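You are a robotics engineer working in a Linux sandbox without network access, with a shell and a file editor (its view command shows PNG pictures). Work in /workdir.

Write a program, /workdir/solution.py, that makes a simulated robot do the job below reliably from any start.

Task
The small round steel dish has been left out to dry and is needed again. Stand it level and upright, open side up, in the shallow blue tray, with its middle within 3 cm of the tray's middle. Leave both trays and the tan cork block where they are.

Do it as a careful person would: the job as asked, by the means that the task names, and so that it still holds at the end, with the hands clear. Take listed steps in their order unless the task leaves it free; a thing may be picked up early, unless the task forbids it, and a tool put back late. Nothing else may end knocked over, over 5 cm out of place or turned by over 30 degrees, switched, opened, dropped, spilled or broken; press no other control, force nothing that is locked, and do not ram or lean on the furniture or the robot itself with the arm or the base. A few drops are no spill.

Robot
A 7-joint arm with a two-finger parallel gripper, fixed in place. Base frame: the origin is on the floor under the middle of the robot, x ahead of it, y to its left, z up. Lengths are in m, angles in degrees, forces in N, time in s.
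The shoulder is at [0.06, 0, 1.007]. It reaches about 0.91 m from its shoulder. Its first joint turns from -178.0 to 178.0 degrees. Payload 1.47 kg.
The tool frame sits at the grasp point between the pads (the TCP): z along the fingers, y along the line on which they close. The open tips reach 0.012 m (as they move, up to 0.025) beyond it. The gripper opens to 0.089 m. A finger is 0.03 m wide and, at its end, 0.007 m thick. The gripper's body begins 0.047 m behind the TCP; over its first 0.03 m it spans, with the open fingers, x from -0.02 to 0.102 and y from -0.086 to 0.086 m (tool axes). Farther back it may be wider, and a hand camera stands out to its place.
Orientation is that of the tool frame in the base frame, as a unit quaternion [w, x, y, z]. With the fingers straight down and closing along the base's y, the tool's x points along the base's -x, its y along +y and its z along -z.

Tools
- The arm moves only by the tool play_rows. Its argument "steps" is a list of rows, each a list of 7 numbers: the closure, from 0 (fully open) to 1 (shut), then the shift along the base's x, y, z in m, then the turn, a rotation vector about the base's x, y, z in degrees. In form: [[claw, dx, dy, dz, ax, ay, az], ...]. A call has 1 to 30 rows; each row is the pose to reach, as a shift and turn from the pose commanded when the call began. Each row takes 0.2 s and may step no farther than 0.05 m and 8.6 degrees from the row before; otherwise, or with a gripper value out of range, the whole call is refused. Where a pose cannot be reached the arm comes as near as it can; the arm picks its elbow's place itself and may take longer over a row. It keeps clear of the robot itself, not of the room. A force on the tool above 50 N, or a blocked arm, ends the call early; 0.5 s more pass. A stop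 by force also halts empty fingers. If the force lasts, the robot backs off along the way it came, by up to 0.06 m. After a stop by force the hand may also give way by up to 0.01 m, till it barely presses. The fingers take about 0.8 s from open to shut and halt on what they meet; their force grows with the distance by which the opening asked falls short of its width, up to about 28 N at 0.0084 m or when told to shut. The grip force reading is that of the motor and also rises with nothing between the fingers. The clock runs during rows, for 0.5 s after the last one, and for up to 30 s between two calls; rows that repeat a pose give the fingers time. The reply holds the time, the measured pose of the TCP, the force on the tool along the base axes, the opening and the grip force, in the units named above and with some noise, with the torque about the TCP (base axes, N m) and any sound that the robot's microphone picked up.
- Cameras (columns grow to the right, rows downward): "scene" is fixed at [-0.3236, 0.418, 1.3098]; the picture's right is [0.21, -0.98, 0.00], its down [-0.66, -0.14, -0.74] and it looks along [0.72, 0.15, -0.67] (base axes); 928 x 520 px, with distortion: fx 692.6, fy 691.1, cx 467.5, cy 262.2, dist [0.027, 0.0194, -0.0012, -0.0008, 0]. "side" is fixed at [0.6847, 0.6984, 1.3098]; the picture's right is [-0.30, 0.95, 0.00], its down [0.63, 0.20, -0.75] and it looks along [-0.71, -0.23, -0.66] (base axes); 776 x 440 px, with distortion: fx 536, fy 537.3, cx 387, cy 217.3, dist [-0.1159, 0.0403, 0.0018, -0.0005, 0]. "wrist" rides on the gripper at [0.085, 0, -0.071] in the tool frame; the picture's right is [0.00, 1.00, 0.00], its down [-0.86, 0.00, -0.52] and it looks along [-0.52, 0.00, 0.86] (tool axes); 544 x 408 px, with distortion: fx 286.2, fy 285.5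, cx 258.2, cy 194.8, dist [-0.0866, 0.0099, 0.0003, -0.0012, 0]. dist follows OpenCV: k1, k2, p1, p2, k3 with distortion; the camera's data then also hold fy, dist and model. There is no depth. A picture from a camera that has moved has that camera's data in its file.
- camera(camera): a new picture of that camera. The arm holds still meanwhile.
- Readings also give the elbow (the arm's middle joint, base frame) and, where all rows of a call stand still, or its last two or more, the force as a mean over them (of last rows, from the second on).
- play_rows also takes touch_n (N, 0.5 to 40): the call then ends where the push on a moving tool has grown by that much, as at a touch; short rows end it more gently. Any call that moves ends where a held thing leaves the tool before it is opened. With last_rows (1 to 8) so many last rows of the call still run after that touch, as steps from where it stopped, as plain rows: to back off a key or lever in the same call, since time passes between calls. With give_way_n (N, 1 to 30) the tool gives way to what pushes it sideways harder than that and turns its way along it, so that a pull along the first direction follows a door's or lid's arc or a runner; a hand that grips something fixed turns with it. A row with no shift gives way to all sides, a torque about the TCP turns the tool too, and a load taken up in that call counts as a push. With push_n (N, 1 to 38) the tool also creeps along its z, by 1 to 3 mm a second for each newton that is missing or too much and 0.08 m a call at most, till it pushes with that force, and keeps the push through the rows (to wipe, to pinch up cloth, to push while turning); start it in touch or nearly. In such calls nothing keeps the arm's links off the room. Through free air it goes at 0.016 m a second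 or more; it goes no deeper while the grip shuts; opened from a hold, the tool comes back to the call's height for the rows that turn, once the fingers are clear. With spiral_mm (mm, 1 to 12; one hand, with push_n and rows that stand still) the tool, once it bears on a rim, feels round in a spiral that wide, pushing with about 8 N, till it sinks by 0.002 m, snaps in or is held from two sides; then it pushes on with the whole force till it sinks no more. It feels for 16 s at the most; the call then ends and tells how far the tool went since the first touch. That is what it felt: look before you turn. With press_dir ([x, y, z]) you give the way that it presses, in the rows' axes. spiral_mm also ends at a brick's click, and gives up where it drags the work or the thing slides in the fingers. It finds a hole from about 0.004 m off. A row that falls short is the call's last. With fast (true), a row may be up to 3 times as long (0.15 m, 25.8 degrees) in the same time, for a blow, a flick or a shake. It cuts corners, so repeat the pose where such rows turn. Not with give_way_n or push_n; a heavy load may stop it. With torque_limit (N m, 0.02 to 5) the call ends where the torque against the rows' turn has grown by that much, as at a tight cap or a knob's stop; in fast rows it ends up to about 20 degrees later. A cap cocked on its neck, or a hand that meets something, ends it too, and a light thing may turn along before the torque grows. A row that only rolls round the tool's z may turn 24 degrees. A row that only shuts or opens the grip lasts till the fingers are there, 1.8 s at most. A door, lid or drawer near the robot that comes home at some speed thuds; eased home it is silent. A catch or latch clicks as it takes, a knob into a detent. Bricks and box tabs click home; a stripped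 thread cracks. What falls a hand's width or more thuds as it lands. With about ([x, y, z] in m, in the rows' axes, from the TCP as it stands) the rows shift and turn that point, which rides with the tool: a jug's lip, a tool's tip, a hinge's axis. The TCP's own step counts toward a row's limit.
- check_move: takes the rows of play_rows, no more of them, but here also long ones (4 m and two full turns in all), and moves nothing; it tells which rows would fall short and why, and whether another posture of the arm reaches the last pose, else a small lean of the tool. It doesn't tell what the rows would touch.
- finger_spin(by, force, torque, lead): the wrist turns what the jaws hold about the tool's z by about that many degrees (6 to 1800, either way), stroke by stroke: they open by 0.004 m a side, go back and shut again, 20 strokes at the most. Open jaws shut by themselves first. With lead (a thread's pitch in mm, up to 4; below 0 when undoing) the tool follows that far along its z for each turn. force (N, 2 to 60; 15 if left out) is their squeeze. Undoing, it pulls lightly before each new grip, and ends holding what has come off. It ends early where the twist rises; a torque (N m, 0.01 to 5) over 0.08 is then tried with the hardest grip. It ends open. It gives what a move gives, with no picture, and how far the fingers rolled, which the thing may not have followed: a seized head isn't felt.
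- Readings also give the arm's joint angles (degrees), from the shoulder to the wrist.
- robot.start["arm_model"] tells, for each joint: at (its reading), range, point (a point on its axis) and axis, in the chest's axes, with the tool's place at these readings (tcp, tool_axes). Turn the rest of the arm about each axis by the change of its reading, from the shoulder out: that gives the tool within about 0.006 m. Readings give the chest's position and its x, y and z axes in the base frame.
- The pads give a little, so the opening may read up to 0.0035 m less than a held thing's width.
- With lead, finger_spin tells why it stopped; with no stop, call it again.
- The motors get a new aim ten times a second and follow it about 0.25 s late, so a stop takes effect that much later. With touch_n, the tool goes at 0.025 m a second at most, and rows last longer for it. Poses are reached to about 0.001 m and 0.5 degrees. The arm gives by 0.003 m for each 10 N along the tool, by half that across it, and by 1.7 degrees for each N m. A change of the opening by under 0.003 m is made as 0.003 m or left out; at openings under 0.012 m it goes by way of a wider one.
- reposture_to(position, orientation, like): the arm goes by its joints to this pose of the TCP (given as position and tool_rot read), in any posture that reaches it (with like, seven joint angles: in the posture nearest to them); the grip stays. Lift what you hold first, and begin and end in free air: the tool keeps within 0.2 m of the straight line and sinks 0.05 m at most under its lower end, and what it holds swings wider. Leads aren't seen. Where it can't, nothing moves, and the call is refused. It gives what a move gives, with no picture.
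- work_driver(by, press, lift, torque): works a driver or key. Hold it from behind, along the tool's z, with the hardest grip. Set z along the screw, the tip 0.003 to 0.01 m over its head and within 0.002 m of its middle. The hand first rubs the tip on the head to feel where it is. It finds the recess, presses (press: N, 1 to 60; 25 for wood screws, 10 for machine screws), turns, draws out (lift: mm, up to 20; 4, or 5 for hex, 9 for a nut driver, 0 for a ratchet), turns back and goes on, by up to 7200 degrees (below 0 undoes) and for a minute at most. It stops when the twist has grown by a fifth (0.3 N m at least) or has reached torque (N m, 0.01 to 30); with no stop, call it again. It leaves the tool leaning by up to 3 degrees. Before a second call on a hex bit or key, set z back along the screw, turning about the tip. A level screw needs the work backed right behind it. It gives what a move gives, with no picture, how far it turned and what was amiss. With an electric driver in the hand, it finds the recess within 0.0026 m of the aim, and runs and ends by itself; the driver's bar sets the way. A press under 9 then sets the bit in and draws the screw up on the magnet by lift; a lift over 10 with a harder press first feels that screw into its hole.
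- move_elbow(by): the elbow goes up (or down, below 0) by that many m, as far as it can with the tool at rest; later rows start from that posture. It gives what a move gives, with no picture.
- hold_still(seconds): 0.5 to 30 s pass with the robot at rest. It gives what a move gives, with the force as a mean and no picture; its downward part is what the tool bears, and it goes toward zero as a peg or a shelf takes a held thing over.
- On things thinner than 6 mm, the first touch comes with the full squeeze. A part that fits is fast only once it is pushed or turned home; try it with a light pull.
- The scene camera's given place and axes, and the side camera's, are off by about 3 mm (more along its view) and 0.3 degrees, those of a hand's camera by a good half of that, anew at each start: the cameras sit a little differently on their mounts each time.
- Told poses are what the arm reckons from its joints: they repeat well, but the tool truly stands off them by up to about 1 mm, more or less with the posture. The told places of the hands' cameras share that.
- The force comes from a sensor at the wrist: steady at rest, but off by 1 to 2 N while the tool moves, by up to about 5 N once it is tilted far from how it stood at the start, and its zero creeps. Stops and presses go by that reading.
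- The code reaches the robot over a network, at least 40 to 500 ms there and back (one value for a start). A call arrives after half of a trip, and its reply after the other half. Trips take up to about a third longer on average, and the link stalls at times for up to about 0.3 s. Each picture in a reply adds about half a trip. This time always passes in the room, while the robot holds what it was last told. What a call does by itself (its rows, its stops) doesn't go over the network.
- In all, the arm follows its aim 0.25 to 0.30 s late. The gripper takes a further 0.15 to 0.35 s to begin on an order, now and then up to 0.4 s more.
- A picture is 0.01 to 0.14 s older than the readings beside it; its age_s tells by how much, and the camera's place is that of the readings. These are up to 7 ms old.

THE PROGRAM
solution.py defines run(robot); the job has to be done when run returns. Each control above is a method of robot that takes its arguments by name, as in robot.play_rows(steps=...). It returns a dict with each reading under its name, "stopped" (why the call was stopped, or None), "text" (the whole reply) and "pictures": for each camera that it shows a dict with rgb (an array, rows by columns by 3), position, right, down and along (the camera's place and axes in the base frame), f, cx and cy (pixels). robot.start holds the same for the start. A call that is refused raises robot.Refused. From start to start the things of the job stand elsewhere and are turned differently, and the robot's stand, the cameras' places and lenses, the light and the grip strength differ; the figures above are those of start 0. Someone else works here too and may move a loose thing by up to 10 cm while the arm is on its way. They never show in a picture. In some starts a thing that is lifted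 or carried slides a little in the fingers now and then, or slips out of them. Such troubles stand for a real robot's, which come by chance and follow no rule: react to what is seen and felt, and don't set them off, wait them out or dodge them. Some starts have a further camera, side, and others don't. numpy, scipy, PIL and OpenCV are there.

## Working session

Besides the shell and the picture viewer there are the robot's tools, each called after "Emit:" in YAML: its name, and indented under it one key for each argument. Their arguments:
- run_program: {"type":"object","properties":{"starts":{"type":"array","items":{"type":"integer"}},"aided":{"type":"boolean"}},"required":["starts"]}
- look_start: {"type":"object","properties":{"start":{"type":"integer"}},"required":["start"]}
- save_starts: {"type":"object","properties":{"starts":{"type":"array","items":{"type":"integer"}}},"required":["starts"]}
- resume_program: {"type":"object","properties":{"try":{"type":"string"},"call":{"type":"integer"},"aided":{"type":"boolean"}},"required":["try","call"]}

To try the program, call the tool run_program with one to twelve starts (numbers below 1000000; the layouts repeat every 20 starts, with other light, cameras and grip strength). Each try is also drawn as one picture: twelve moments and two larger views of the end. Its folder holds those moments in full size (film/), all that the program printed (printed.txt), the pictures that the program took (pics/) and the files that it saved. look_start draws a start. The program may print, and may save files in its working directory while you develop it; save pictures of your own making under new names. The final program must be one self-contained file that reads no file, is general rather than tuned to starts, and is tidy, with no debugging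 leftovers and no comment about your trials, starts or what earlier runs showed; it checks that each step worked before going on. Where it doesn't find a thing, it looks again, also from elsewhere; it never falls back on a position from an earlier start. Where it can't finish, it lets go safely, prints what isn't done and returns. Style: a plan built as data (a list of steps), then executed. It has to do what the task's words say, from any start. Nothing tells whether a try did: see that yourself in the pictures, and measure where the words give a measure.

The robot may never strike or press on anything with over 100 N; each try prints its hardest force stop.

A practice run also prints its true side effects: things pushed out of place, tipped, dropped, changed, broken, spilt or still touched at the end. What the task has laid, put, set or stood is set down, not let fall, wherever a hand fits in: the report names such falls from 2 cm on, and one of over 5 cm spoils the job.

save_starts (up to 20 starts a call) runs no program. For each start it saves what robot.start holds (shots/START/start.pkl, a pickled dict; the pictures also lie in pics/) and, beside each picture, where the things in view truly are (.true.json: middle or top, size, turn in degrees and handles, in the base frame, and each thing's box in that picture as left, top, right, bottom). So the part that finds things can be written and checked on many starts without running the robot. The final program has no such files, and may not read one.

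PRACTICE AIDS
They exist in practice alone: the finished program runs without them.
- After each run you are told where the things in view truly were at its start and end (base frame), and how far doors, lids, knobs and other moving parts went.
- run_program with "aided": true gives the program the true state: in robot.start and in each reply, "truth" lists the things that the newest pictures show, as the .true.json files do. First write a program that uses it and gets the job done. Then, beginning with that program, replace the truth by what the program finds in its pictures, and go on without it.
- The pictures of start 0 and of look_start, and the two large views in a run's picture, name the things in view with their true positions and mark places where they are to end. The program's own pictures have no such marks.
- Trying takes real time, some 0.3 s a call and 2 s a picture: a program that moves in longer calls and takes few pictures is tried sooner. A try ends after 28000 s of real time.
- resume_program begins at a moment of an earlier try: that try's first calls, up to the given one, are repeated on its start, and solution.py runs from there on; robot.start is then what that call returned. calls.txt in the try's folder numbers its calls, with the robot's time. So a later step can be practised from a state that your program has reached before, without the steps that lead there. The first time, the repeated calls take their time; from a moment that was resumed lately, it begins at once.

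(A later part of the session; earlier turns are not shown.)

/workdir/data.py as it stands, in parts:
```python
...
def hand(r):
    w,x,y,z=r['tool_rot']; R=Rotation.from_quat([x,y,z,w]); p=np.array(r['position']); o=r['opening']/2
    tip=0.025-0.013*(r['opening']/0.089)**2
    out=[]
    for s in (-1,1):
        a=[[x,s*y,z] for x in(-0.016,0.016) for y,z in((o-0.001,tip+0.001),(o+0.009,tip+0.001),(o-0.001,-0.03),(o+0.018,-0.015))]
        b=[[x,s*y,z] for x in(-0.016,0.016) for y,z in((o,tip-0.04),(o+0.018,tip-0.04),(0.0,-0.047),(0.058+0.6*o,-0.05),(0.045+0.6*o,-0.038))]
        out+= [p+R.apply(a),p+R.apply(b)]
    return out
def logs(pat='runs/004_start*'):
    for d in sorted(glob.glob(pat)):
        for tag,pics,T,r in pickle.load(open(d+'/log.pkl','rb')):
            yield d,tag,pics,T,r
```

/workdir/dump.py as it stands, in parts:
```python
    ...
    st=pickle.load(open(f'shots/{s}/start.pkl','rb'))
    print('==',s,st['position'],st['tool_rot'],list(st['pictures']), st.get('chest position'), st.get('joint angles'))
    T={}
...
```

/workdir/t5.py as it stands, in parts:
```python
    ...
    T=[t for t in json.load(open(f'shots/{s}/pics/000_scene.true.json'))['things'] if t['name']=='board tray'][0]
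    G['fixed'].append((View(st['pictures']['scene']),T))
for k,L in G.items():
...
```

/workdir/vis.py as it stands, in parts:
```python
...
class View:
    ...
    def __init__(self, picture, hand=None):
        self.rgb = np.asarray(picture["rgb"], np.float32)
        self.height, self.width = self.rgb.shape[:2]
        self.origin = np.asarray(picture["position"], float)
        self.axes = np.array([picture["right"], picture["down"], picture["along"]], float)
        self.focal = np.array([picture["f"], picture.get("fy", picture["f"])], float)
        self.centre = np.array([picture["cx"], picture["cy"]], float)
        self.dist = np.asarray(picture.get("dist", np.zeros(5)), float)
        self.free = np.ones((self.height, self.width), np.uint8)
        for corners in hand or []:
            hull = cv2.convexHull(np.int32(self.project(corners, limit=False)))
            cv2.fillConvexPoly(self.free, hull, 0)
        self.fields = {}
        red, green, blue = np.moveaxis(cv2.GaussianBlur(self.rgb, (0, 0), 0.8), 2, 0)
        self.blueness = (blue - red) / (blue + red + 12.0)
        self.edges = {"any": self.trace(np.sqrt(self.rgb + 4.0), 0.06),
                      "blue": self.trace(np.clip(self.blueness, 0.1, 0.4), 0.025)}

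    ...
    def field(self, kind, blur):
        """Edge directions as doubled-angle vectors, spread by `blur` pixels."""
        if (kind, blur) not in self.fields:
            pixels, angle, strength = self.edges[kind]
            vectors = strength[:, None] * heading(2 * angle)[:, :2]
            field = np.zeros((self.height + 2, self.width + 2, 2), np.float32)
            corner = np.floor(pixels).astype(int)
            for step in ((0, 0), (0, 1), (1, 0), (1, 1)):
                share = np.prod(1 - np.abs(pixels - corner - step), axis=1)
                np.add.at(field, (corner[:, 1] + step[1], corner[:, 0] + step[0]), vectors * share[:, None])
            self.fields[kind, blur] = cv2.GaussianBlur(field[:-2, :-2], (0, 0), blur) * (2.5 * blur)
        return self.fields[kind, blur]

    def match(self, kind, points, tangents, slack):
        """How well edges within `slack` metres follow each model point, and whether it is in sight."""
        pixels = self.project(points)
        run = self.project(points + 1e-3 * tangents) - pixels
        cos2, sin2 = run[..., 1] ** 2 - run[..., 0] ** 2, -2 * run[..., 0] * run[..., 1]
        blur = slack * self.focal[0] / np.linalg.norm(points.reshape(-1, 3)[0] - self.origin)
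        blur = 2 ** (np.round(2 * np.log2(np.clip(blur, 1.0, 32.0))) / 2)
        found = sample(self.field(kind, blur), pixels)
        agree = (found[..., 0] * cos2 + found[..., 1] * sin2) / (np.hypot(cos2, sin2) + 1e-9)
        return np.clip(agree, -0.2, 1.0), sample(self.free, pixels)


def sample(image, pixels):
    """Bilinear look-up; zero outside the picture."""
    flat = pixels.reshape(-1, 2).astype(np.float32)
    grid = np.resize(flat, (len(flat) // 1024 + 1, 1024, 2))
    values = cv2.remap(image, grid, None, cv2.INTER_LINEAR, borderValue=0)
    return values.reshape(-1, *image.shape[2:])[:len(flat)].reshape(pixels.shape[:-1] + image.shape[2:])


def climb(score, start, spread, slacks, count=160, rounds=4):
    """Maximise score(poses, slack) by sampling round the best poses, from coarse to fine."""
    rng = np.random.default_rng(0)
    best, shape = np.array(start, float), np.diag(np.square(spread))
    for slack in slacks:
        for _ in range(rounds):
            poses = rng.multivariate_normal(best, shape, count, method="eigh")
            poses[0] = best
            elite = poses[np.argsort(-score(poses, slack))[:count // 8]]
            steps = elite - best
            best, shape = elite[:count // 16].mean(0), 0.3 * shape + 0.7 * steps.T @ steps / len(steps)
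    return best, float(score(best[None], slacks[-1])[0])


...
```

```bash
cd /workdir; cp solution.py exp_aided.py; cat > solution.py <<'E'
"""Stand the steel dish in the middle of the blue tray.

The dish is about as wide as the open jaws, so it is pinched by its wall, one finger inside and one
outside. Dish and tray are found by fitting their outlines to the edges in the pictures.
"""
from collections import namedtuple

import cv2
import numpy as np
from scipy.ndimage import maximum_filter
from scipy.spatial.transform import Rotation

UP = np.array([0.0, 0.0, 1.0])
SHOULDER = np.array([0.06, 0.0, 1.007])

# Shapes, in metres and degrees.
RIM_RADIUS, FOOT_RADIUS, DISH_HEIGHT, WALL_FLARE = 0.0431, 0.0383, 0.032, 8.0
INNER_RADIUS, INNER_DEPTH = 0.0378, 0.0276      # the line where the dish's wall curves into its floor
TRAY_HALF, TRAY_HEIGHT, TRAY_FLOOR, TRAY_FLARE = np.array([0.0937, 0.0635]), 0.024, 0.002, 0.003
FULL_OPENING, FINGER_REACH = 0.089, 0.025

# Ways of working.
STRADDLE = 0.025            # opening with which the fingers pass along the wall
PINCH_DEPTH = 0.022         # of the finger tips below the rim
HELD_OPENING = (0.002, 0.013)
CARRY_HEIGHT = 0.045        # of the dish's underside above the table
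DISH_SEEN, TRAY_SEEN = 0.5, 0.4                 # least share of an outline that edges must bear out
MAX_SETBACKS = 14


class Setback(Exception):
    """A step did not work out."""


def unit(v):
    return v / np.linalg.norm(v, axis=-1, keepdims=True)


def heading(angle):
    return np.stack([np.cos(angle), np.sin(angle), np.zeros_like(angle)], axis=-1)


def bearing(point):
    """Direction of a point as seen from the shoulder."""
    return np.arctan2(point[1] - SHOULDER[1], point[0] - SHOULDER[0])


def tilt(axis):
    return np.degrees(np.arccos(np.clip(axis[2], -1, 1)))


# ---------------------------------------------------------------- pictures

def sample(image, pixels):
    """Bilinear look-up; zero outside the picture."""
    flat = pixels.reshape(-1, 2).astype(np.float32)
    grid = np.resize(flat, (len(flat) // 1024 + 1, 1024, 2))
    values = cv2.remap(image, grid, None, cv2.INTER_LINEAR, borderValue=0)
    return values.reshape(-1, *image.shape[2:])[:len(flat)].reshape(pixels.shape[:-1] + image.shape[2:])


class View:
    """One picture with its camera model and its edges; `hidden` lists convex bodies to ignore."""

    def __init__(self, picture, hidden=()):
        rgb = np.asarray(picture["rgb"], np.float32)
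        self.shape = rgb.shape[:2]
        self.origin = np.asarray(picture["position"], float)
        self.axes = np.array([picture["right"], picture["down"], picture["along"]], float)
        self.focal = np.array([picture["f"], picture.get("fy", picture["f"])], float)
        self.centre = np.array([picture["cx"], picture["cy"]], float)
        self.dist = np.asarray(picture.get("dist", np.zeros(5)), float)
        self.free = np.ones(self.shape, np.uint8)
        for corners in hidden:
            cv2.fillConvexPoly(self.free, cv2.convexHull(np.int32(self.project(corners))), 0)
        red, _, blue = np.moveaxis(cv2.GaussianBlur(rgb, (0, 0), 0.8), 2, 0)
        self.blueness = (blue - red) / (blue + red + 12.0)
        self.edges = {"any": self.trace(np.sqrt(rgb + 4.0), 0.06),
                      "blue": self.trace(np.clip(self.blueness, 0.1, 0.4), 0.025)}
        self.fields = {}

    def project(self, points):
        local = (points - self.origin) @ self.axes.T
        depth = np.maximum(local[..., 2], 1e-3)
        x, y = local[..., 0] / depth, local[..., 1] / depth
        k1, k2, p1, p2, k3 = self.dist
        r2 = np.minimum(x * x + y * y, 2.0)
        gain = 1 + r2 * (k1 + r2 * (k2 + r2 * k3))
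        u = x * gain + 2 * p1 * x * y + p2 * (r2 + 2 * x * x)
        v = y * gain + p1 * (r2 + 2 * y * y) + 2 * p2 * x * y
        return np.clip(np.stack([u, v], -1) * self.focal + self.centre, -3000, 3000)

    def rays(self, pixels):
        matrix = np.array([[self.focal[0], 0, self.centre[0]], [0, self.focal[1], self.centre[1]], [0, 0, 1]])
        flat = cv2.undistortPoints(np.asarray(pixels, float).reshape(-1, 1, 2), matrix, self.dist)[:, 0]
        return np.c_[flat, np.ones(len(flat))] @ self.axes

    def on_plane(self, rays, z):
        return self.origin[:2] + rays[:, :2] * ((z - self.origin[2]) / np.minimum(rays[:, 2:], -1e-3))

    def trace(self, image, clear):
        """Thin edges: pixels, direction across, and strength (0 to 1, a half at the slope `clear`)."""
        fine, soft = (cv2.GaussianBlur(image, (0, 0), blur).reshape(*self.shape, -1) for blur in (1, 3))
        gy, gx = np.gradient(fine, axis=(0, 1))
        xx, yy, xy = (gx * gx).mean(2), (gy * gy).mean(2), (gx * gy).mean(2)
        slope = np.hypot(xx - yy, 2 * xy) ** 0.5
        unshaded = np.sqrt(np.square(np.gradient(fine - soft, axis=(0, 1))).sum(0).mean(2))
        sharp = np.minimum(slope, 1.8 * unshaded)
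        grain = np.median(sharp)
        rows, cols = np.nonzero((sharp > max(0.5 * clear, 2 * grain)) & (self.free > 0))
        pixels, peak = np.c_[cols, rows].astype(float), slope[rows, cols]
        angle = 0.5 * np.arctan2(2 * xy, xx - yy)[rows, cols]
        across = heading(angle)[:, :2]
        before, after = sample(slope, pixels - across), sample(slope, pixels + across)
        ridge = (peak > before) & (peak >= after)
        pixels += across * (0.5 * (after - before) / np.maximum(2 * peak - before - after, 1e-9))[:, None]
        strength = 1 / (1 + (max(clear, 3 * grain) / sharp[rows, cols]) ** 2)
        return pixels[ridge], angle[ridge], strength[ridge]

    def field(self, kind, blur):
        """Edge directions as doubled-angle vectors, spread by `blur` pixels."""
        if (kind, blur) not in self.fields:
            pixels, angle, strength = self.edges[kind]
            vectors = strength[:, None] * heading(2 * angle)[:, :2]
            field = np.zeros((self.shape[0] + 2, self.shape[1] + 2, 2), np.float32)
            corner = np.floor(pixels).astype(int)
            for step in ((0, 0), (0, 1), (1, 0), (1, 1)):
                share = np.prod(1 - np.abs(pixels - corner - step), axis=1)
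                np.add.at(field, (corner[:, 1] + step[1], corner[:, 0] + step[0]), vectors * share[:, None])
            self.fields[kind, blur] = cv2.GaussianBlur(field[:-2, :-2], (0, 0), blur) * (2.5 * blur)
        return self.fields[kind, blur]

    def match(self, kind, points, tangents, slack):
        """How well edges within `slack` metres follow each model point, and whether it is in sight."""
        pixels = self.project(points)
        way = self.project(points + 1e-3 * tangents) - pixels
        cos2, sin2 = way[..., 1] ** 2 - way[..., 0] ** 2, -2 * way[..., 0] * way[..., 1]
        blur = slack * self.focal[0] / np.linalg.norm(points[0].mean(0) - self.origin)
        found = sample(self.field(kind, 2 ** (np.round(2 * np.log2(np.clip(blur, 1, 16))) / 2)), pixels)
        agreement = (found[..., 0] * cos2 + found[..., 1] * sin2) / (np.hypot(cos2, sin2) + 1e-9)
        return np.clip(agreement, -0.2, 1.0), sample(self.free, pixels)


def climb(score, start, spread, slacks, count=160, rounds=4):
    """Maximise score(poses, slack) by sampling round the best poses, from coarse to fine."""
    rng = np.random.default_rng(0)
    best, shape = np.array(start, float), np.diag(np.square(spread))
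    for slack in np.repeat(slacks, rounds):
        poses = rng.multivariate_normal(best, shape, count, method="eigh")
        poses[0] = best
        elite = poses[np.argsort(-score(poses, slack))[:count // 8]]
        steps = elite - best
        best, shape = elite[:count // 16].mean(0), 0.3 * shape + 0.7 * steps.T @ steps / len(steps)
    return best, float(score(best[None], slacks[-1])[0])


# ---------------------------------------------------------------- the dish
# Its pose: x, y, z of the rim's middle, then x, y of the unit axis that points out of the opening.

def dish_axis(poses):
    lean = poses[..., 3:5]
    return unit(np.concatenate([lean, np.sqrt(np.maximum(1 - (lean ** 2).sum(-1, keepdims=True), 0.05))], -1))


def dish_bottom(poses):
    """Height of the dish's lowest point."""
    upright = dish_axis(poses)[..., 2]
    return poses[..., 2] - DISH_HEIGHT * upright - FOOT_RADIUS * np.sqrt(np.maximum(1 - upright ** 2, 0))


def dish_score(views, poses, slack):
    """Share of the rim and of the unhidden bottom edge that the pictures' edges bear out."""
    axis, middle = dish_axis(poses)[:, None], poses[:, None, :3]
    first = unit(np.cross([0.0, 1.0, 0.0], axis))
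    turn = np.linspace(0, 2 * np.pi, 48, endpoint=False)[:, None]
    out = np.cos(turn) * first + np.sin(turn) * np.cross(axis, first)
    along = np.cross(axis, out)
    total = 0.0
    for view in views:
        eye = view.origin - middle
        rise = np.maximum((eye * axis).sum(-1, keepdims=True), 1e-3)
        aside = eye - rise * axis
        at_rim = INNER_RADIUS * out + (aside - INNER_RADIUS * out) * DISH_HEIGHT / (rise + DISH_HEIGHT)
        inside = np.linalg.norm(at_rim, axis=-1) < RIM_RADIUS - 0.002
        outside = (aside * out).sum(-1) > RIM_RADIUS + 0.25 * rise[..., 0]
        bottom = np.where(outside[..., None], FOOT_RADIUS * out - DISH_HEIGHT * axis,
                          INNER_RADIUS * out - INNER_DEPTH * axis)
        rim, rim_seen = view.match("any", middle + RIM_RADIUS * out, along, slack)
        low, low_seen = view.match("any", middle + bottom, along, slack)
        weight = 0.6 * (inside | outside)
        total = total + (rim + weight * low).sum(1) / np.maximum((rim_seen + weight * low_seen).sum(1), 45)
    return total / len(views)


def fit_dish(views, table, guess, shift, lean, slacks):
    """The best pose near a guess that is not sunk into the table, and its score."""
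    def score(poses, slack):
        return dish_score(views, poses, slack) - 20 * np.maximum(table - 0.01 - dish_bottom(poses), 0)
    return climb(score, guess, [shift, shift, shift, lean, lean], slacks)


def dish_guesses(views, table, near=None):
    """Places within reach where many edges vote for a level circle of the rim's size."""
    cell, size = 0.004, 450
    corner = SHOULDER[:2] - cell * size / 2
    levels = table + np.arange(0.032, 0.075, 0.007)
    votes = np.zeros((len(levels), size, size), np.float32)
    for view in views:
        pixels, angle, strength = view.edges["any"]
        if not len(pixels):
            continue
        rays, next_rays = view.rays(pixels), view.rays(pixels + heading(angle + np.pi / 2)[:, :2])
        for level, z in zip(votes, levels):
            points = view.on_plane(rays, z)
            step = view.on_plane(next_rays, z) - points
            length = np.linalg.norm(step, axis=1) + 1e-9
            across = step[:, ::-1] * [1, -1] / length[:, None]
            middles = np.vstack([points + RIM_RADIUS * across, points - RIM_RADIUS * across])
            tally = np.histogram2d(*((middles - corner) / cell).T, bins=size, range=[[0, size]] * 2,
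                                   weights=np.tile(strength * np.minimum(length, cell), 2))[0]
            level += cv2.GaussianBlur(tally, (0, 0), 1.2) - cv2.GaussianBlur(tally, (0, 0), 6)
    places = corner + cell * (np.moveaxis(np.indices((size, size)), 0, -1) + 0.5)
    span = np.linalg.norm(places - SHOULDER[:2], axis=-1)
    allowed = (span > 0.3) & (span < 0.88)
    if near is not None:
        allowed &= np.linalg.norm(places - near[:2], axis=-1) < 0.16
    best = votes.max(0) * allowed
    peaks = np.argwhere((best == maximum_filter(best, 7)) & (best > 0))
    peaks = peaks[np.argsort(-best[tuple(peaks.T)])[:8]]
    return [np.r_[places[i, j], levels[votes[:, i, j].argmax()], 0, 0] for i, j in peaks]


def spot_dish(views, table):
    """Likely poses of the dish from afar, the likeliest first."""
    fits = [fit_dish(views, table, guess, 0.005, 0.08, (0.004, 0.003)) for guess in dish_guesses(views, table)]
    return [pose for pose, score in sorted(fits, key=lambda fit: -fit[1]) if score > 0.25]


def measure_dish(view, table, near):
    """The dish's pose in one close picture, however it leans, or None."""
    leans = [np.zeros(2), *(0.35 * heading(np.radians(np.arange(0, 360, 60)))[:, :2])]
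    guesses = [near] + dish_guesses([view], table, near)[:3]
    starts = guesses + [np.r_[guess[:2], table + 0.045, lean] for guess in guesses[:2] for lean in leans]
    rough = [fit_dish([view], table, start, 0.007, 0.12, (0.004, 0.002)) for start in starts]
    rough.sort(key=lambda fit: -fit[1])
    fine = [fit_dish([view], table, pose, 0.002, 0.04, (0.001, 0.0006)) for pose, _ in rough[:5]]
    pose, score = max(fine, key=lambda fit: fit[1])
    return pose if score > DISH_SEEN else None


# ---------------------------------------------------------------- the tray
# Its pose: x, y, z of the middle of its underside, then the direction of its long sides.

def tray_axes(poses):
    return np.stack([heading(poses[..., 3]), heading(poses[..., 3] + np.pi / 2)], -2)


def tray_scores(views, poses, slack):
    """For each view, the share of the tray's outline that the edges of blue things bear out."""
    sides = [(sign * np.eye(2)[k], TRAY_HALF[k], TRAY_HALF[1 - k] - 0.014) for k in (0, 1) for sign in (1, -1)]
    normals = np.repeat([normal for normal, _, _ in sides], 12, axis=0) @ tray_axes(poses)
    spots = poses[:, None, :3] + np.array([normal * out + normal[::-1] * half * t for normal, out, half in sides
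                                           for t in np.linspace(-1, 1, 12)]) @ tray_axes(poses)
    scores = []
    for view in views:
        eye = view.origin - spots
        facing = (eye * normals).sum(-1) > eye[..., 2] * TRAY_FLARE / TRAY_HEIGHT
        outline = spots + np.where(facing[..., None], -TRAY_FLARE * normals, TRAY_HEIGHT * UP)
        scores.append(view.match("blue", outline, np.cross(UP, normals), slack)[0].mean(1))
    return np.array(scores)


def tray_guesses(view, table):
    """Poses that fit the largest blue patches; with no table height, a patch's size gives its distance."""
    _, labels, stats, _ = cv2.connectedComponentsWithStats(np.uint8(view.blueness > 0.22))
    areas = stats[:, cv2.CC_STAT_AREA]
    shifts = np.arange(-0.06, 0.061, 0.012)
    grid = np.stack(np.meshgrid(shifts, shifts, 0, np.radians(np.arange(0, 180, 10))), -1).reshape(-1, 4)
    for label in 1 + np.argsort(-areas[1:])[:2]:
        if areas[label] < 300:
            continue
        rays = view.rays(cv2.convexHull(np.int32(np.argwhere(labels == label)[:, ::-1])))
        z = table
        if z is None:
            length = max(cv2.minAreaRect(np.float32(view.on_plane(rays, view.origin[2] - 1)))[1])
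            z = view.origin[2] - (2 * TRAY_HALF[0] + TRAY_HEIGHT / 2) / length - TRAY_HEIGHT / 2
        middle = np.array(cv2.minAreaRect(np.float32(view.on_plane(rays, z + TRAY_HEIGHT / 2)))[0])
        if np.linalg.norm(np.r_[middle, z] - SHOULDER) < 1.1:
            poses = np.r_[middle, z, 0] + grid
            yield poses[tray_scores([view], poses, 0.008)[0].argmax()]


def find_tray(views, table=None):
    """The blue tray's pose, or None. Near views count most."""
    fits = []
    for view in views:
        for guess in tray_guesses(view, table):
            weights = np.array([1 / np.linalg.norm(other.origin - guess[:3]) for other in views])
            basis = np.eye(4)
            basis[2, :3] = unit(guess[:3] - view.origin)

            def score(steps, slack):
                return weights @ tray_scores(views, guess + steps @ basis, slack) / weights.sum()

            steps, _ = climb(score, np.zeros(4), [0.006, 0.006, 0.04 if table is None else 0.005, 0.07],
                             (0.008, 0.005))
            steps, total = climb(score, steps, [0.003, 0.003, 0.005, 0.02], (0.003, 0.002))
            fits.append((total, guess + steps @ basis))
    if not fits:
        return None
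    pose = max(fits, key=lambda fit: fit[0])[1]
    return pose if tray_scores(views, pose[None], 0.005).max() > TRAY_SEEN else None


def beyond_tray_wall(tray, points):
    """How far points lie outside the tray's walls, seen from above; negative inside."""
    return (np.abs((points - tray[:3]) @ tray_axes(tray).T) - TRAY_HALF).max(-1)


# ---------------------------------------------------------------- the hand

class Pose(namedtuple("Pose", "position rotation")):
    """A pose of the tool."""

    def place(self, points):
        return self.position + self.rotation.apply(points)

    def back(self, distance):
        return Pose(self.place([0, 0, -distance]), self.rotation)

    def raised(self, height):
        return Pose(self.position + height * UP, self.rotation)


def tool_rotation(axis, inward, lean, pitch=0.0):
    """Fingers against `axis` and closing along `inward`; their tips lean inward and pitch toward the camera."""
    x = unit(np.cross(axis, inward))
    upright = Rotation.from_matrix(np.array([x, np.cross(x, axis), -axis]).T)
    return upright * Rotation.from_euler("XY", [-lean, pitch], degrees=True)


def hand_bodies(opening):
    """Corners of the fingers and their links, in the tool frame."""
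    gap, tip = opening / 2, FINGER_REACH - 0.013 * (opening / FULL_OPENING) ** 2
    finger = [(gap - 0.001, tip + 0.001), (gap + 0.009, tip + 0.001), (gap - 0.001, -0.03), (gap + 0.018, -0.015)]
    link = [(gap, tip - 0.04), (gap + 0.018, tip - 0.04), (0.0, -0.047),
            (0.058 + 0.6 * gap, -0.05), (0.045 + 0.6 * gap, -0.038)]
    return [[(x, side * y, z) for x in (-0.016, 0.016) for y, z in outline]
            for side in (-1, 1) for outline in (finger, link)]


def hand_is_clear(pose, tray):
    """Whether the hand's body stays above low things, and the outer finger off the table and the tray's wall."""
    body = pose.place([(x, y, -0.047) for x in (-0.02, 0.102) for y in (-0.07, 0.07)])
    finger = pose.place([(x, -STRADDLE / 2 - y, FINGER_REACH) for x in (-0.015, 0.015) for y in (0.0, 0.01)])
    if body[:, 2].min() < tray[2] + 0.035 or finger[:, 2].min() < tray[2] + 0.002:
        return False
    beyond = beyond_tray_wall(tray, finger)
    return finger[:, 2].min() > tray[2] + TRAY_HEIGHT + 0.005 or beyond.max() < -0.005 or beyond.min() > 0.004


class Arm:
    """The robot, moved by poses in the base frame."""

    def __init__(self, robot):
        self.robot = robot
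        self.reading = robot.start
        self.aim = self.pose
        self.claw = 0.0
        self.cameras = list(robot.start["pictures"])

    @property
    def pose(self):
        w, x, y, z = self.reading["tool_rot"]
        return Pose(np.array(self.reading["position"], float), Rotation.from_quat([x, y, z, w]))

    @property
    def holding(self):
        return self.claw == 1.0 and HELD_OPENING[0] < self.reading["opening"] < HELD_OPENING[1]

    def way_to(self, goal):
        turn = (goal.rotation * self.aim.rotation.inv()).as_rotvec(degrees=True)
        return np.r_[goal.position - self.aim.position, turn]

    def reaches(self, *goals):
        reply = self.robot.check_move(steps=[[self.claw, *self.way_to(goal).tolist()] for goal in goals])
        return "would fall short" not in reply

    def play(self, way, shares, **options):
        """Go these shares of a shift and turn; tells why the robot stopped early, if it did."""
        self.reading = self.robot.play_rows(steps=[[self.claw, *(way * s).tolist()] for s in shares], **options)
        self.aim = self.pose if self.reading["stopped"] else Pose(
            self.aim.position + way[:3], Rotation.from_rotvec(way[3:], degrees=True) * self.aim.rotation)
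        return self.reading["stopped"]

    def move(self, goal, speed=0.2):
        """Go through free air, starting and ending gently."""
        way = self.way_to(goal)
        rows = int(1.5 * max(np.linalg.norm(way[:3]) / (0.2 * speed), np.linalg.norm(way[3:]) / 8)) + 1
        legs = rows // 30 + 1
        time = np.linspace(0, 1, rows // legs + 2)[1:]
        for _ in range(legs):
            stopped = self.play(way / legs, time * time * (3 - 2 * time))
            if stopped:
                raise Setback(stopped)
        if np.linalg.norm(self.pose.position - goal.position) > 0.008:
            self.aim = self.pose
            raise Setback("the hand did not get where it was sent")

    def feel(self, goal, force):
        """Creep along a straight line until something is touched; tells whether it was."""
        way = self.way_to(goal)
        rows = min(30, int(max(np.linalg.norm(way[:3]) / 0.004, np.linalg.norm(way[3:]) / 4)) + 1)
        return bool(self.play(way, np.arange(1, rows + 1) / rows, touch_n=force))

    def grip(self, opening):
        claw = 1.0 - opening / FULL_OPENING
        if claw != self.claw:
            self.claw = claw
            self.play(np.zeros(6), [1, 1])

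    def reposture(self, goal, like):
        x, y, z, w = goal.rotation.as_quat().tolist()
        self.reading = self.robot.reposture_to(position=goal.position.tolist(), orientation=[w, x, y, z], like=like)
        self.aim = self.pose

    def view(self, camera="wrist"):
        picture = self.robot.camera(camera=camera)["pictures"][camera]
        bodies = hand_bodies(self.reading["opening"]) if camera == "wrist" else []
        return View(picture, [self.pose.place(body) for body in bodies])

    def views(self):
        return [self.view(camera) for camera in self.cameras]


# ---------------------------------------------------------------- the job

class Job:
    """The steps of the job and what they have learnt so far."""

    def __init__(self, robot):
        self.arm = Arm(robot)
        self.tray = None        # pose of the tray
        self.dish = None        # pose of the dish
        self.overview = None    # the close picture in which the dish was measured
        self.grasp = None       # pose of the tool for the pinch
        self.blocked = []       # spots where a finger met something on its way down
        self.in_hand = None     # the held dish's rim middle and axis, in the tool frame
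        self.low = False        # whether the hand has gone down among the things

    @property
    def table(self):
        return self.tray[2]

    # Looking.

    def hover(self, point, distance, aside=0.0):
        """Bring the wrist camera over a point, leaning outward as far as the reach demands."""
        outward = heading(bearing(point))
        for lean in (WALL_FLARE, 18, 28, 38):
            goal = Pose(point - 0.04 * outward, tool_rotation(UP, outward, lean))
            goal = Pose(goal.place([aside, 0, -distance]), goal.rotation)
            if self.arm.reaches(goal):
                self.arm.move(goal)
                return True
        return False

    def outlooks(self):
        """Pictures of all cameras, first from where the hand is, then from high up along the work area."""
        yield self.arm.views()
        scene = self.arm.robot.start["pictures"]["scene"]
        middle = self.tray if self.tray is not None else np.add(scene["position"], 0.9 * np.array(scene["along"]))
        for turn in (0, -25, -50, 25):
            outward = heading(bearing(middle) + np.radians(turn))
            goal = Pose(SHOULDER + 0.5 * outward, tool_rotation(UP, outward, 15))
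            if self.arm.reaches(goal):
                self.arm.move(goal)
                yield self.arm.views()

    def track_dish(self):
        """Measure how the dish sits in the fingers, since it may have slid."""
        if not self.arm.holding:
            raise Setback("the dish is not in the fingers")
        view, tool = self.arm.view(), self.arm.pose
        middle, axis = self.in_hand
        guess = np.r_[tool.place(middle), tool.rotation.apply(axis)[:2]]
        fits = [fit_dish([view], self.table, guess, shift, lean, (slack, slack / 2, 0.0006))
                for shift, lean, slack in ((0.002, 0.04, 0.0015), (0.005, 0.12, 0.003), (0.008, 0.25, 0.004))]
        pose, score = max(fits, key=lambda fit: fit[1])
        if score > 0.8 * DISH_SEEN:
            undo = tool.rotation.inv()
            self.in_hand = undo.apply(pose[:3] - tool.position), undo.apply(dish_axis(pose))
        self.dish = np.r_[tool.place(self.in_hand[0]), tool.rotation.apply(self.in_hand[1])[:2]]

    def track_tray(self):
        """Look at the tray afresh, since someone may have moved it."""
        for height in (0.0, 0.06):
            if height:
                self.arm.move(self.arm.aim.raised(height), speed=0.1)
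            tray = find_tray(self.arm.views(), self.table)
            if tray is not None:
                self.tray = tray
                return
        raise Setback("the blue tray is out of sight")

    # Choosing poses.

    def choose_grasp(self):
        """A reachable pinch with room for the hand, on the robot's side of the dish if possible."""
        axis, options = dish_axis(self.dish), []
        for turn, pitch in [(turn, 0) for turn in range(-180, 61, 20)] + [(-40, 15), (-55, 25), (-65, 35)]:
            inward = unit(np.cross(np.cross(axis, heading(bearing(self.dish) + np.radians(turn))), axis))
            rotation = tool_rotation(axis, inward, WALL_FLARE, pitch)
            depth = PINCH_DEPTH / 2 - 0.01 * np.sin(np.radians(pitch))
            pinch = self.dish[:3] - (FOOT_RADIUS + 0.0005) * inward - depth * axis
            grasp = Pose(pinch, rotation).back(FINGER_REACH - PINCH_DEPTH / 2)
            if hand_is_clear(grasp, self.tray) and all(
                    np.linalg.norm(grasp.position - spot) > 0.03 for spot in self.blocked):
                options.append((abs(turn) + 3 * pitch + 4 * tilt(rotation.apply([0, 0, -1])), grasp))
        for _, grasp in sorted(options, key=lambda option: option[0]):
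            if self.arm.reaches(grasp.back(0.1), grasp.back(0.06), grasp):
                return grasp
        self.blocked.clear()
        raise Setback("no side of the dish is free and within reach")

    def holding_level(self, foot, turn=0.0):
        """The tool pose that holds the dish level with the middle of its underside at `foot`."""
        middle, axis = self.in_hand
        rotation = self.arm.aim.rotation
        rotation = Rotation.from_rotvec(turn * UP) * Rotation.align_vectors(UP, rotation.apply(axis))[0] * rotation
        return Pose(foot + DISH_HEIGHT * UP - rotation.apply(middle), rotation)

    def choose_stand(self):
        """The tool pose that stands the dish in the tray, with room for the outer finger to open."""
        outward = heading(bearing(self.tray))
        x, y, _ = self.holding_level(self.tray[:3]).rotation.apply([0, 1, 0])
        radial = (bearing(self.tray) - np.arctan2(y, x) + np.pi) % (2 * np.pi) - np.pi
        for short in (0.0, 0.008, 0.016):
            foot = self.tray[:3] + TRAY_FLOOR * UP - short * outward
            if beyond_tray_wall(self.tray, foot) > -RIM_RADIUS - 0.006:
                break
            for turn in (0, -15, 15, -30, 30, -45, 45, -60, 60, -75, -90):
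                stand = self.holding_level(foot, radial + np.radians(turn))
                if hand_is_clear(stand, self.tray) and self.arm.reaches(stand.raised(CARRY_HEIGHT), stand):
                    return stand
        raise Setback("the middle of the tray is out of reach")

    # The steps.

    def ready_arm(self):
        """Bring the elbow up and the wrist to mid-range, so that no joint runs into its limit later."""
        joints = self.arm.reading["joint angles"]
        if abs(joints[2]) > 35 or not -150 < joints[6] < 0:
            position = self.arm.aim.position
            goal = Pose(position, tool_rotation(UP, heading(bearing(position)), 0))
            self.arm.reposture(goal, [float(np.degrees(bearing(position))), 0, 0, 120, 0, 60, -90])

    def clear_hand(self):
        """Open the fingers and draw them out upward; a dish that they still hold is put down first."""
        if self.arm.holding:
            self.arm.feel(self.arm.aim.raised(self.table - 0.01 + FINGER_REACH - self.arm.aim.position[2]), 3)
        if self.low:
            self.arm.grip(STRADDLE)
            self.arm.move(self.arm.aim.back(0.04), speed=0.06)
            self.arm.move(self.arm.aim.raised(max(0.0, self.table + 0.16 - self.arm.aim.position[2])))
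            self.low = False
        self.arm.grip(FULL_OPENING)

    def locate_tray(self):
        for views in self.outlooks():
            tray = find_tray(views, None if self.tray is None else self.table)
            if tray is not None and self.hover(tray[:3], 0.22, aside=0.02):
                tray = find_tray(self.arm.views())
                if tray is not None:
                    self.tray = tray
                    return
        raise Setback("the blue tray was not found")

    def locate_dish(self):
        for views in self.outlooks():
            for guess in spot_dish(views, self.table)[:3]:
                if self.hover(guess[:3], 0.14):
                    self.overview = self.arm.view()
                    self.dish = measure_dish(self.overview, self.table, guess)
                    if self.dish is not None:
                        return
        raise Setback("the dish was not found")

    def line_up(self):
        """Hover over the wall, and make sure from there that the dish is where it was measured."""
        self.arm.grip(STRADDLE)
        self.grasp = self.choose_grasp()
        self.low = True
        if np.linalg.norm(self.arm.way_to(self.grasp)[3:]) > 25:
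            self.arm.move(self.grasp.back(0.1))
        self.arm.move(self.grasp.back(0.06), speed=0.12)
        view = self.arm.view()
        dish, _ = fit_dish([self.overview, view], self.table, self.dish, 0.002, 0.04, (0.0015, 0.0007))
        if dish_score([view], dish[None], 0.001)[0] < 0.8 * DISH_SEEN:
            raise Setback("the dish is no longer where it was")
        turn = Rotation.align_vectors(dish_axis(dish), dish_axis(self.dish))[0]
        self.grasp = Pose(dish[:3] + turn.apply(self.grasp.position - self.dish[:3]), turn * self.grasp.rotation)
        self.dish = dish

    def straddle_wall(self):
        self.arm.move(self.grasp.back(0.04), speed=0.08)
        if self.arm.feel(self.grasp, 3) and np.linalg.norm(self.arm.pose.position - self.grasp.position) > 0.005:
            self.blocked.append(self.grasp.position)
            raise Setback("a finger met something on its way down")
        dish, score = fit_dish([self.arm.view()], self.table, self.dish, 0.002, 0.03, (0.0015, 0.0007))
        if score < 0.8 * DISH_SEEN or np.linalg.norm(dish[:3] - self.dish[:3]) > 0.007:
            raise Setback("the dish's wall is not between the fingers")

    def pinch_wall(self):
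        undo = self.grasp.rotation.inv()
        self.in_hand = undo.apply(self.dish[:3] - self.grasp.position), undo.apply(dish_axis(self.dish))
        self.arm.grip(0.0)
        if not self.arm.holding:
            raise Setback(f"the fingers shut to {self.arm.reading['opening']} m, which is not the dish's wall")

    def lift_dish(self):
        self.track_dish()
        self.arm.move(self.arm.aim.raised(max(0.0, self.table + CARRY_HEIGHT - dish_bottom(self.dish))), speed=0.05)
        self.track_dish()
        self.blocked.clear()

    def carry_dish(self):
        """Bring the dish level over the tray, until a fresh look at both agrees."""
        for _ in range(4):
            self.arm.move(self.choose_stand().raised(CARRY_HEIGHT - TRAY_FLOOR), speed=0.12)
            aimed_at = self.tray
            self.track_tray()
            self.track_dish()
            stand = self.holding_level(np.r_[self.dish[:2], self.table + TRAY_FLOOR])
            if np.linalg.norm(self.tray[:2] - aimed_at[:2]) < 0.005 and hand_is_clear(stand, self.tray):
                return
        raise Setback("the dish could not be lined up with the tray")

    def set_down(self):
        """Lower the dish until the tray bears it, and see that it stands on the tray's floor."""
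        stand = self.choose_stand()
        self.arm.move(stand.raised(TRAY_HEIGHT + 0.008), speed=0.08)
        touched = self.arm.feel(stand.raised(-0.012), 3)
        self.track_dish()
        self.track_tray()
        if not touched or dish_bottom(self.dish) > self.table + TRAY_FLOOR + 0.009:
            raise Setback("the dish did not come down on the tray's floor")
        if np.linalg.norm(self.dish[:2] - self.tray[:2]) > 0.022:
            raise Setback("the dish is not in the middle of the tray")

    def let_go(self):
        self.arm.grip(STRADDLE - 0.004)
        if self.arm.reading["opening"] < HELD_OPENING[1]:
            raise Setback("the fingers did not open")
        self.arm.move(self.arm.aim.back(0.04), speed=0.06)
        self.arm.move(self.arm.aim.back(0.1))
        self.low = False

    def check_result(self):
        for aside in (0.0, 0.04, -0.03):
            if aside:
                self.hover(self.tray[:3], 0.18, aside)
            views = self.arm.views()
            tray = find_tray(views, self.table)
            dish = measure_dish(views[self.arm.cameras.index("wrist")], self.table, self.dish)
            if tray is None or dish is None:
                continue
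            self.tray, offset, lean = tray, np.linalg.norm(dish[:2] - tray[:2]), tilt(dish_axis(dish))
            if offset < 0.024 and lean < 5 and dish_bottom(dish) < self.table + 0.014:
                print(f"The dish stands in the blue tray, {1000 * offset:.0f} mm from its middle, "
                      f"level within {np.ceil(lean):.0f} degrees.")
                return
        raise Setback("the dish was not seen standing level in the middle of the tray")


# Each step checks its own outcome. After a setback the work goes on at `if_held` while the dish
# is still in the fingers, and at `otherwise` if it is not.
Step = namedtuple("Step", "name action if_held otherwise", defaults=("lift the dish", "clear the hand"))

PLAN = [
    Step("ready the arm", Job.ready_arm),
    Step("clear the hand", Job.clear_hand),
    Step("find the blue tray", Job.locate_tray),
    Step("find the dish", Job.locate_dish),
    Step("line up with its wall", Job.line_up),
    Step("straddle the wall", Job.straddle_wall),
    Step("pinch the wall", Job.pinch_wall),
    Step("lift the dish", Job.lift_dish),
    Step("carry it over the tray", Job.carry_dish),
    Step("set it down", Job.set_down),
    Step("let go", Job.let_go),
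    Step("check the result", Job.check_result),
]


def run(robot):
    job, names = Job(robot), [step.name for step in PLAN]
    index = setbacks = 0
    while index < len(PLAN) and setbacks <= MAX_SETBACKS:
        step = PLAN[index]
        try:
            step.action(job)
            index += 1
        except (Setback, robot.Refused) as trouble:
            print(f"Could not {step.name}: {trouble}.")
            setbacks += 1
            index = names.index(step.if_held if job.arm.holding else step.otherwise)
    if index < len(PLAN):
        print("Not done: the dish is not known to stand level in the middle of the blue tray.")
        try:
            job.clear_hand()
        except (Setback, robot.Refused) as trouble:
            print(f"Could not clear the hand: {trouble}.")
E
cat > t6.py <<'E'
from solution import *; from data import logs,hand; import time
np.set_printoptions(precision=1,suppress=True,linewidth=200)
for d,tag,pics,T,r in logs():
    if tag in('lookB wrist','up wrist','lost wrist'):
        v=View(pics['wrist'],hand(r)); c=np.array(T['steel alcohol dish']['centre'])+[0,0,.016]; t=time.time()
        p=measure_dish(v,0.70,np.r_[c+[0.05,0.02,0],0,0]); t1=time.time()
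        tr=find_tray([v]) if tag[0]=='u' else None
        print(d[-7:],tag,None if p is None else ((p[:3]-c)*1000,round(tilt(dish_axis(p)),1),dish_score([v],p[None],.0006)*100),'%.1f'%(t1-t),None if tr is None else (tr[:3]-T['board tray']['top']+[0,0,.002])*1000)
E
python3 t6.py | sed 's/array//g;s/np.float64//g'
```

```text
_start1 lookB wrist (([-2. ,  4. ,  4.2]), (3.2), ([77.8])) 0.8 None
_start1 lost wrist (([-3.1,  2. ,  3.1]), (0.9), ([74.])) 0.7 None
_start1 up wrist (([-3.5, -1.5,  6.1]), (0.9), ([81.7])) 0.8 [-3.4 -0.9  4.2]
start16 lookB wrist (([-1.8,  0.6,  0.1]), (2.7), ([68.6])) 0.7 None
start16 up wrist (([-0.8,  0.9,  0.9]), (0.4), ([74.8])) 0.7 [-1.2  0.8  0.7]
start19 lookB wrist (([-0.2,  2.8, -2.3]), (3.6), ([75.2])) 0.7 None
start19 up wrist (([-1.7,  0.8, -1.3]), (0.6), ([74.5])) 0.7 [-1.3  1.3 -3.7]
_start2 lookB wrist (([-3.9, -0. ,  1.9]), (3.2), ([76.])) 0.8 None
_start2 up wrist (([-2.5, -1.3,  2.3]), (0.4), ([80.9])) 0.7 [-2.4 -0.4 -0. ]
_start3 lookB wrist (([-3.7,  1.2, -0.6]), (2.7), ([74.])) 0.8 None
_start3 up wrist (([-3.9, -0.3, -0.9]), (0.2), ([84.1])) 0.8 [-3.4  0.7 -1.6]
_start4 lookB wrist (([-3.1,  3.1,  1.8]), (3.0), ([70.])) 0.8 None
_start4 up wrist (([-2.9, -1.4,  4.5]), (1.4), ([71.2])) 0.7 [-2.6  0.2  1.8]
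_start5 lookB wrist (([-1.6,  5.3,  1.3]), (4.1), ([70.5])) 0.7 None
_start5 up wrist (([-0.3,  2.9,  1.5]), (0.2), ([75.8])) 0.7 [0.3 3.9 0.4]
_start6 lookB wrist (([-2.8,  4.3,  1.7]), (3.8), ([72.1])) 1.0 None
_start6 up wrist (([-2.4, -0.7,  2.8]), (1.2), ([72.8])) 1.1 [-3.  -1.   1.7]
```

Emit:
run_program:
  starts: [7]

```text
start 7: the program ran to its end; ended at 47 s after 45 calls; force stops 0; side effects: none; picture: runs/005_start7/film.png
truly, at the start (base frame, m): steel alcohol dish middle [0.644, 0.319, 0.742], turned -45.0 degrees; board tray top [0.322, 0.441, 0.702], turned -147.0 degrees
truly, at the end (base frame, m): steel alcohol dish middle [0.321, 0.443, 0.718], turned -15.0 degrees; board tray top [0.322, 0.441, 0.702], turned -147.0 degrees; blue board tray middle [0.322, 0.441, 0.712], turned -147.0 degrees; empty red can middle [0.327, 0.757, 0.768], turned -87.0 degrees; white backlight panel middle [0.489, 0.738, 0.713], turned -83.0 degrees; grey scrap tray middle [0.665, 0.255, 0.712], turned -45.0 degrees; cork sanding block middle [0.67, 0.249, 0.715], turned -45.0 degrees; small ivory phone shell middle [0.514, 0.729, 0.709], turned -50.0 degrees
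The dish stands in the blue tray, 1 mm from its middle, level within 2 degrees.
```

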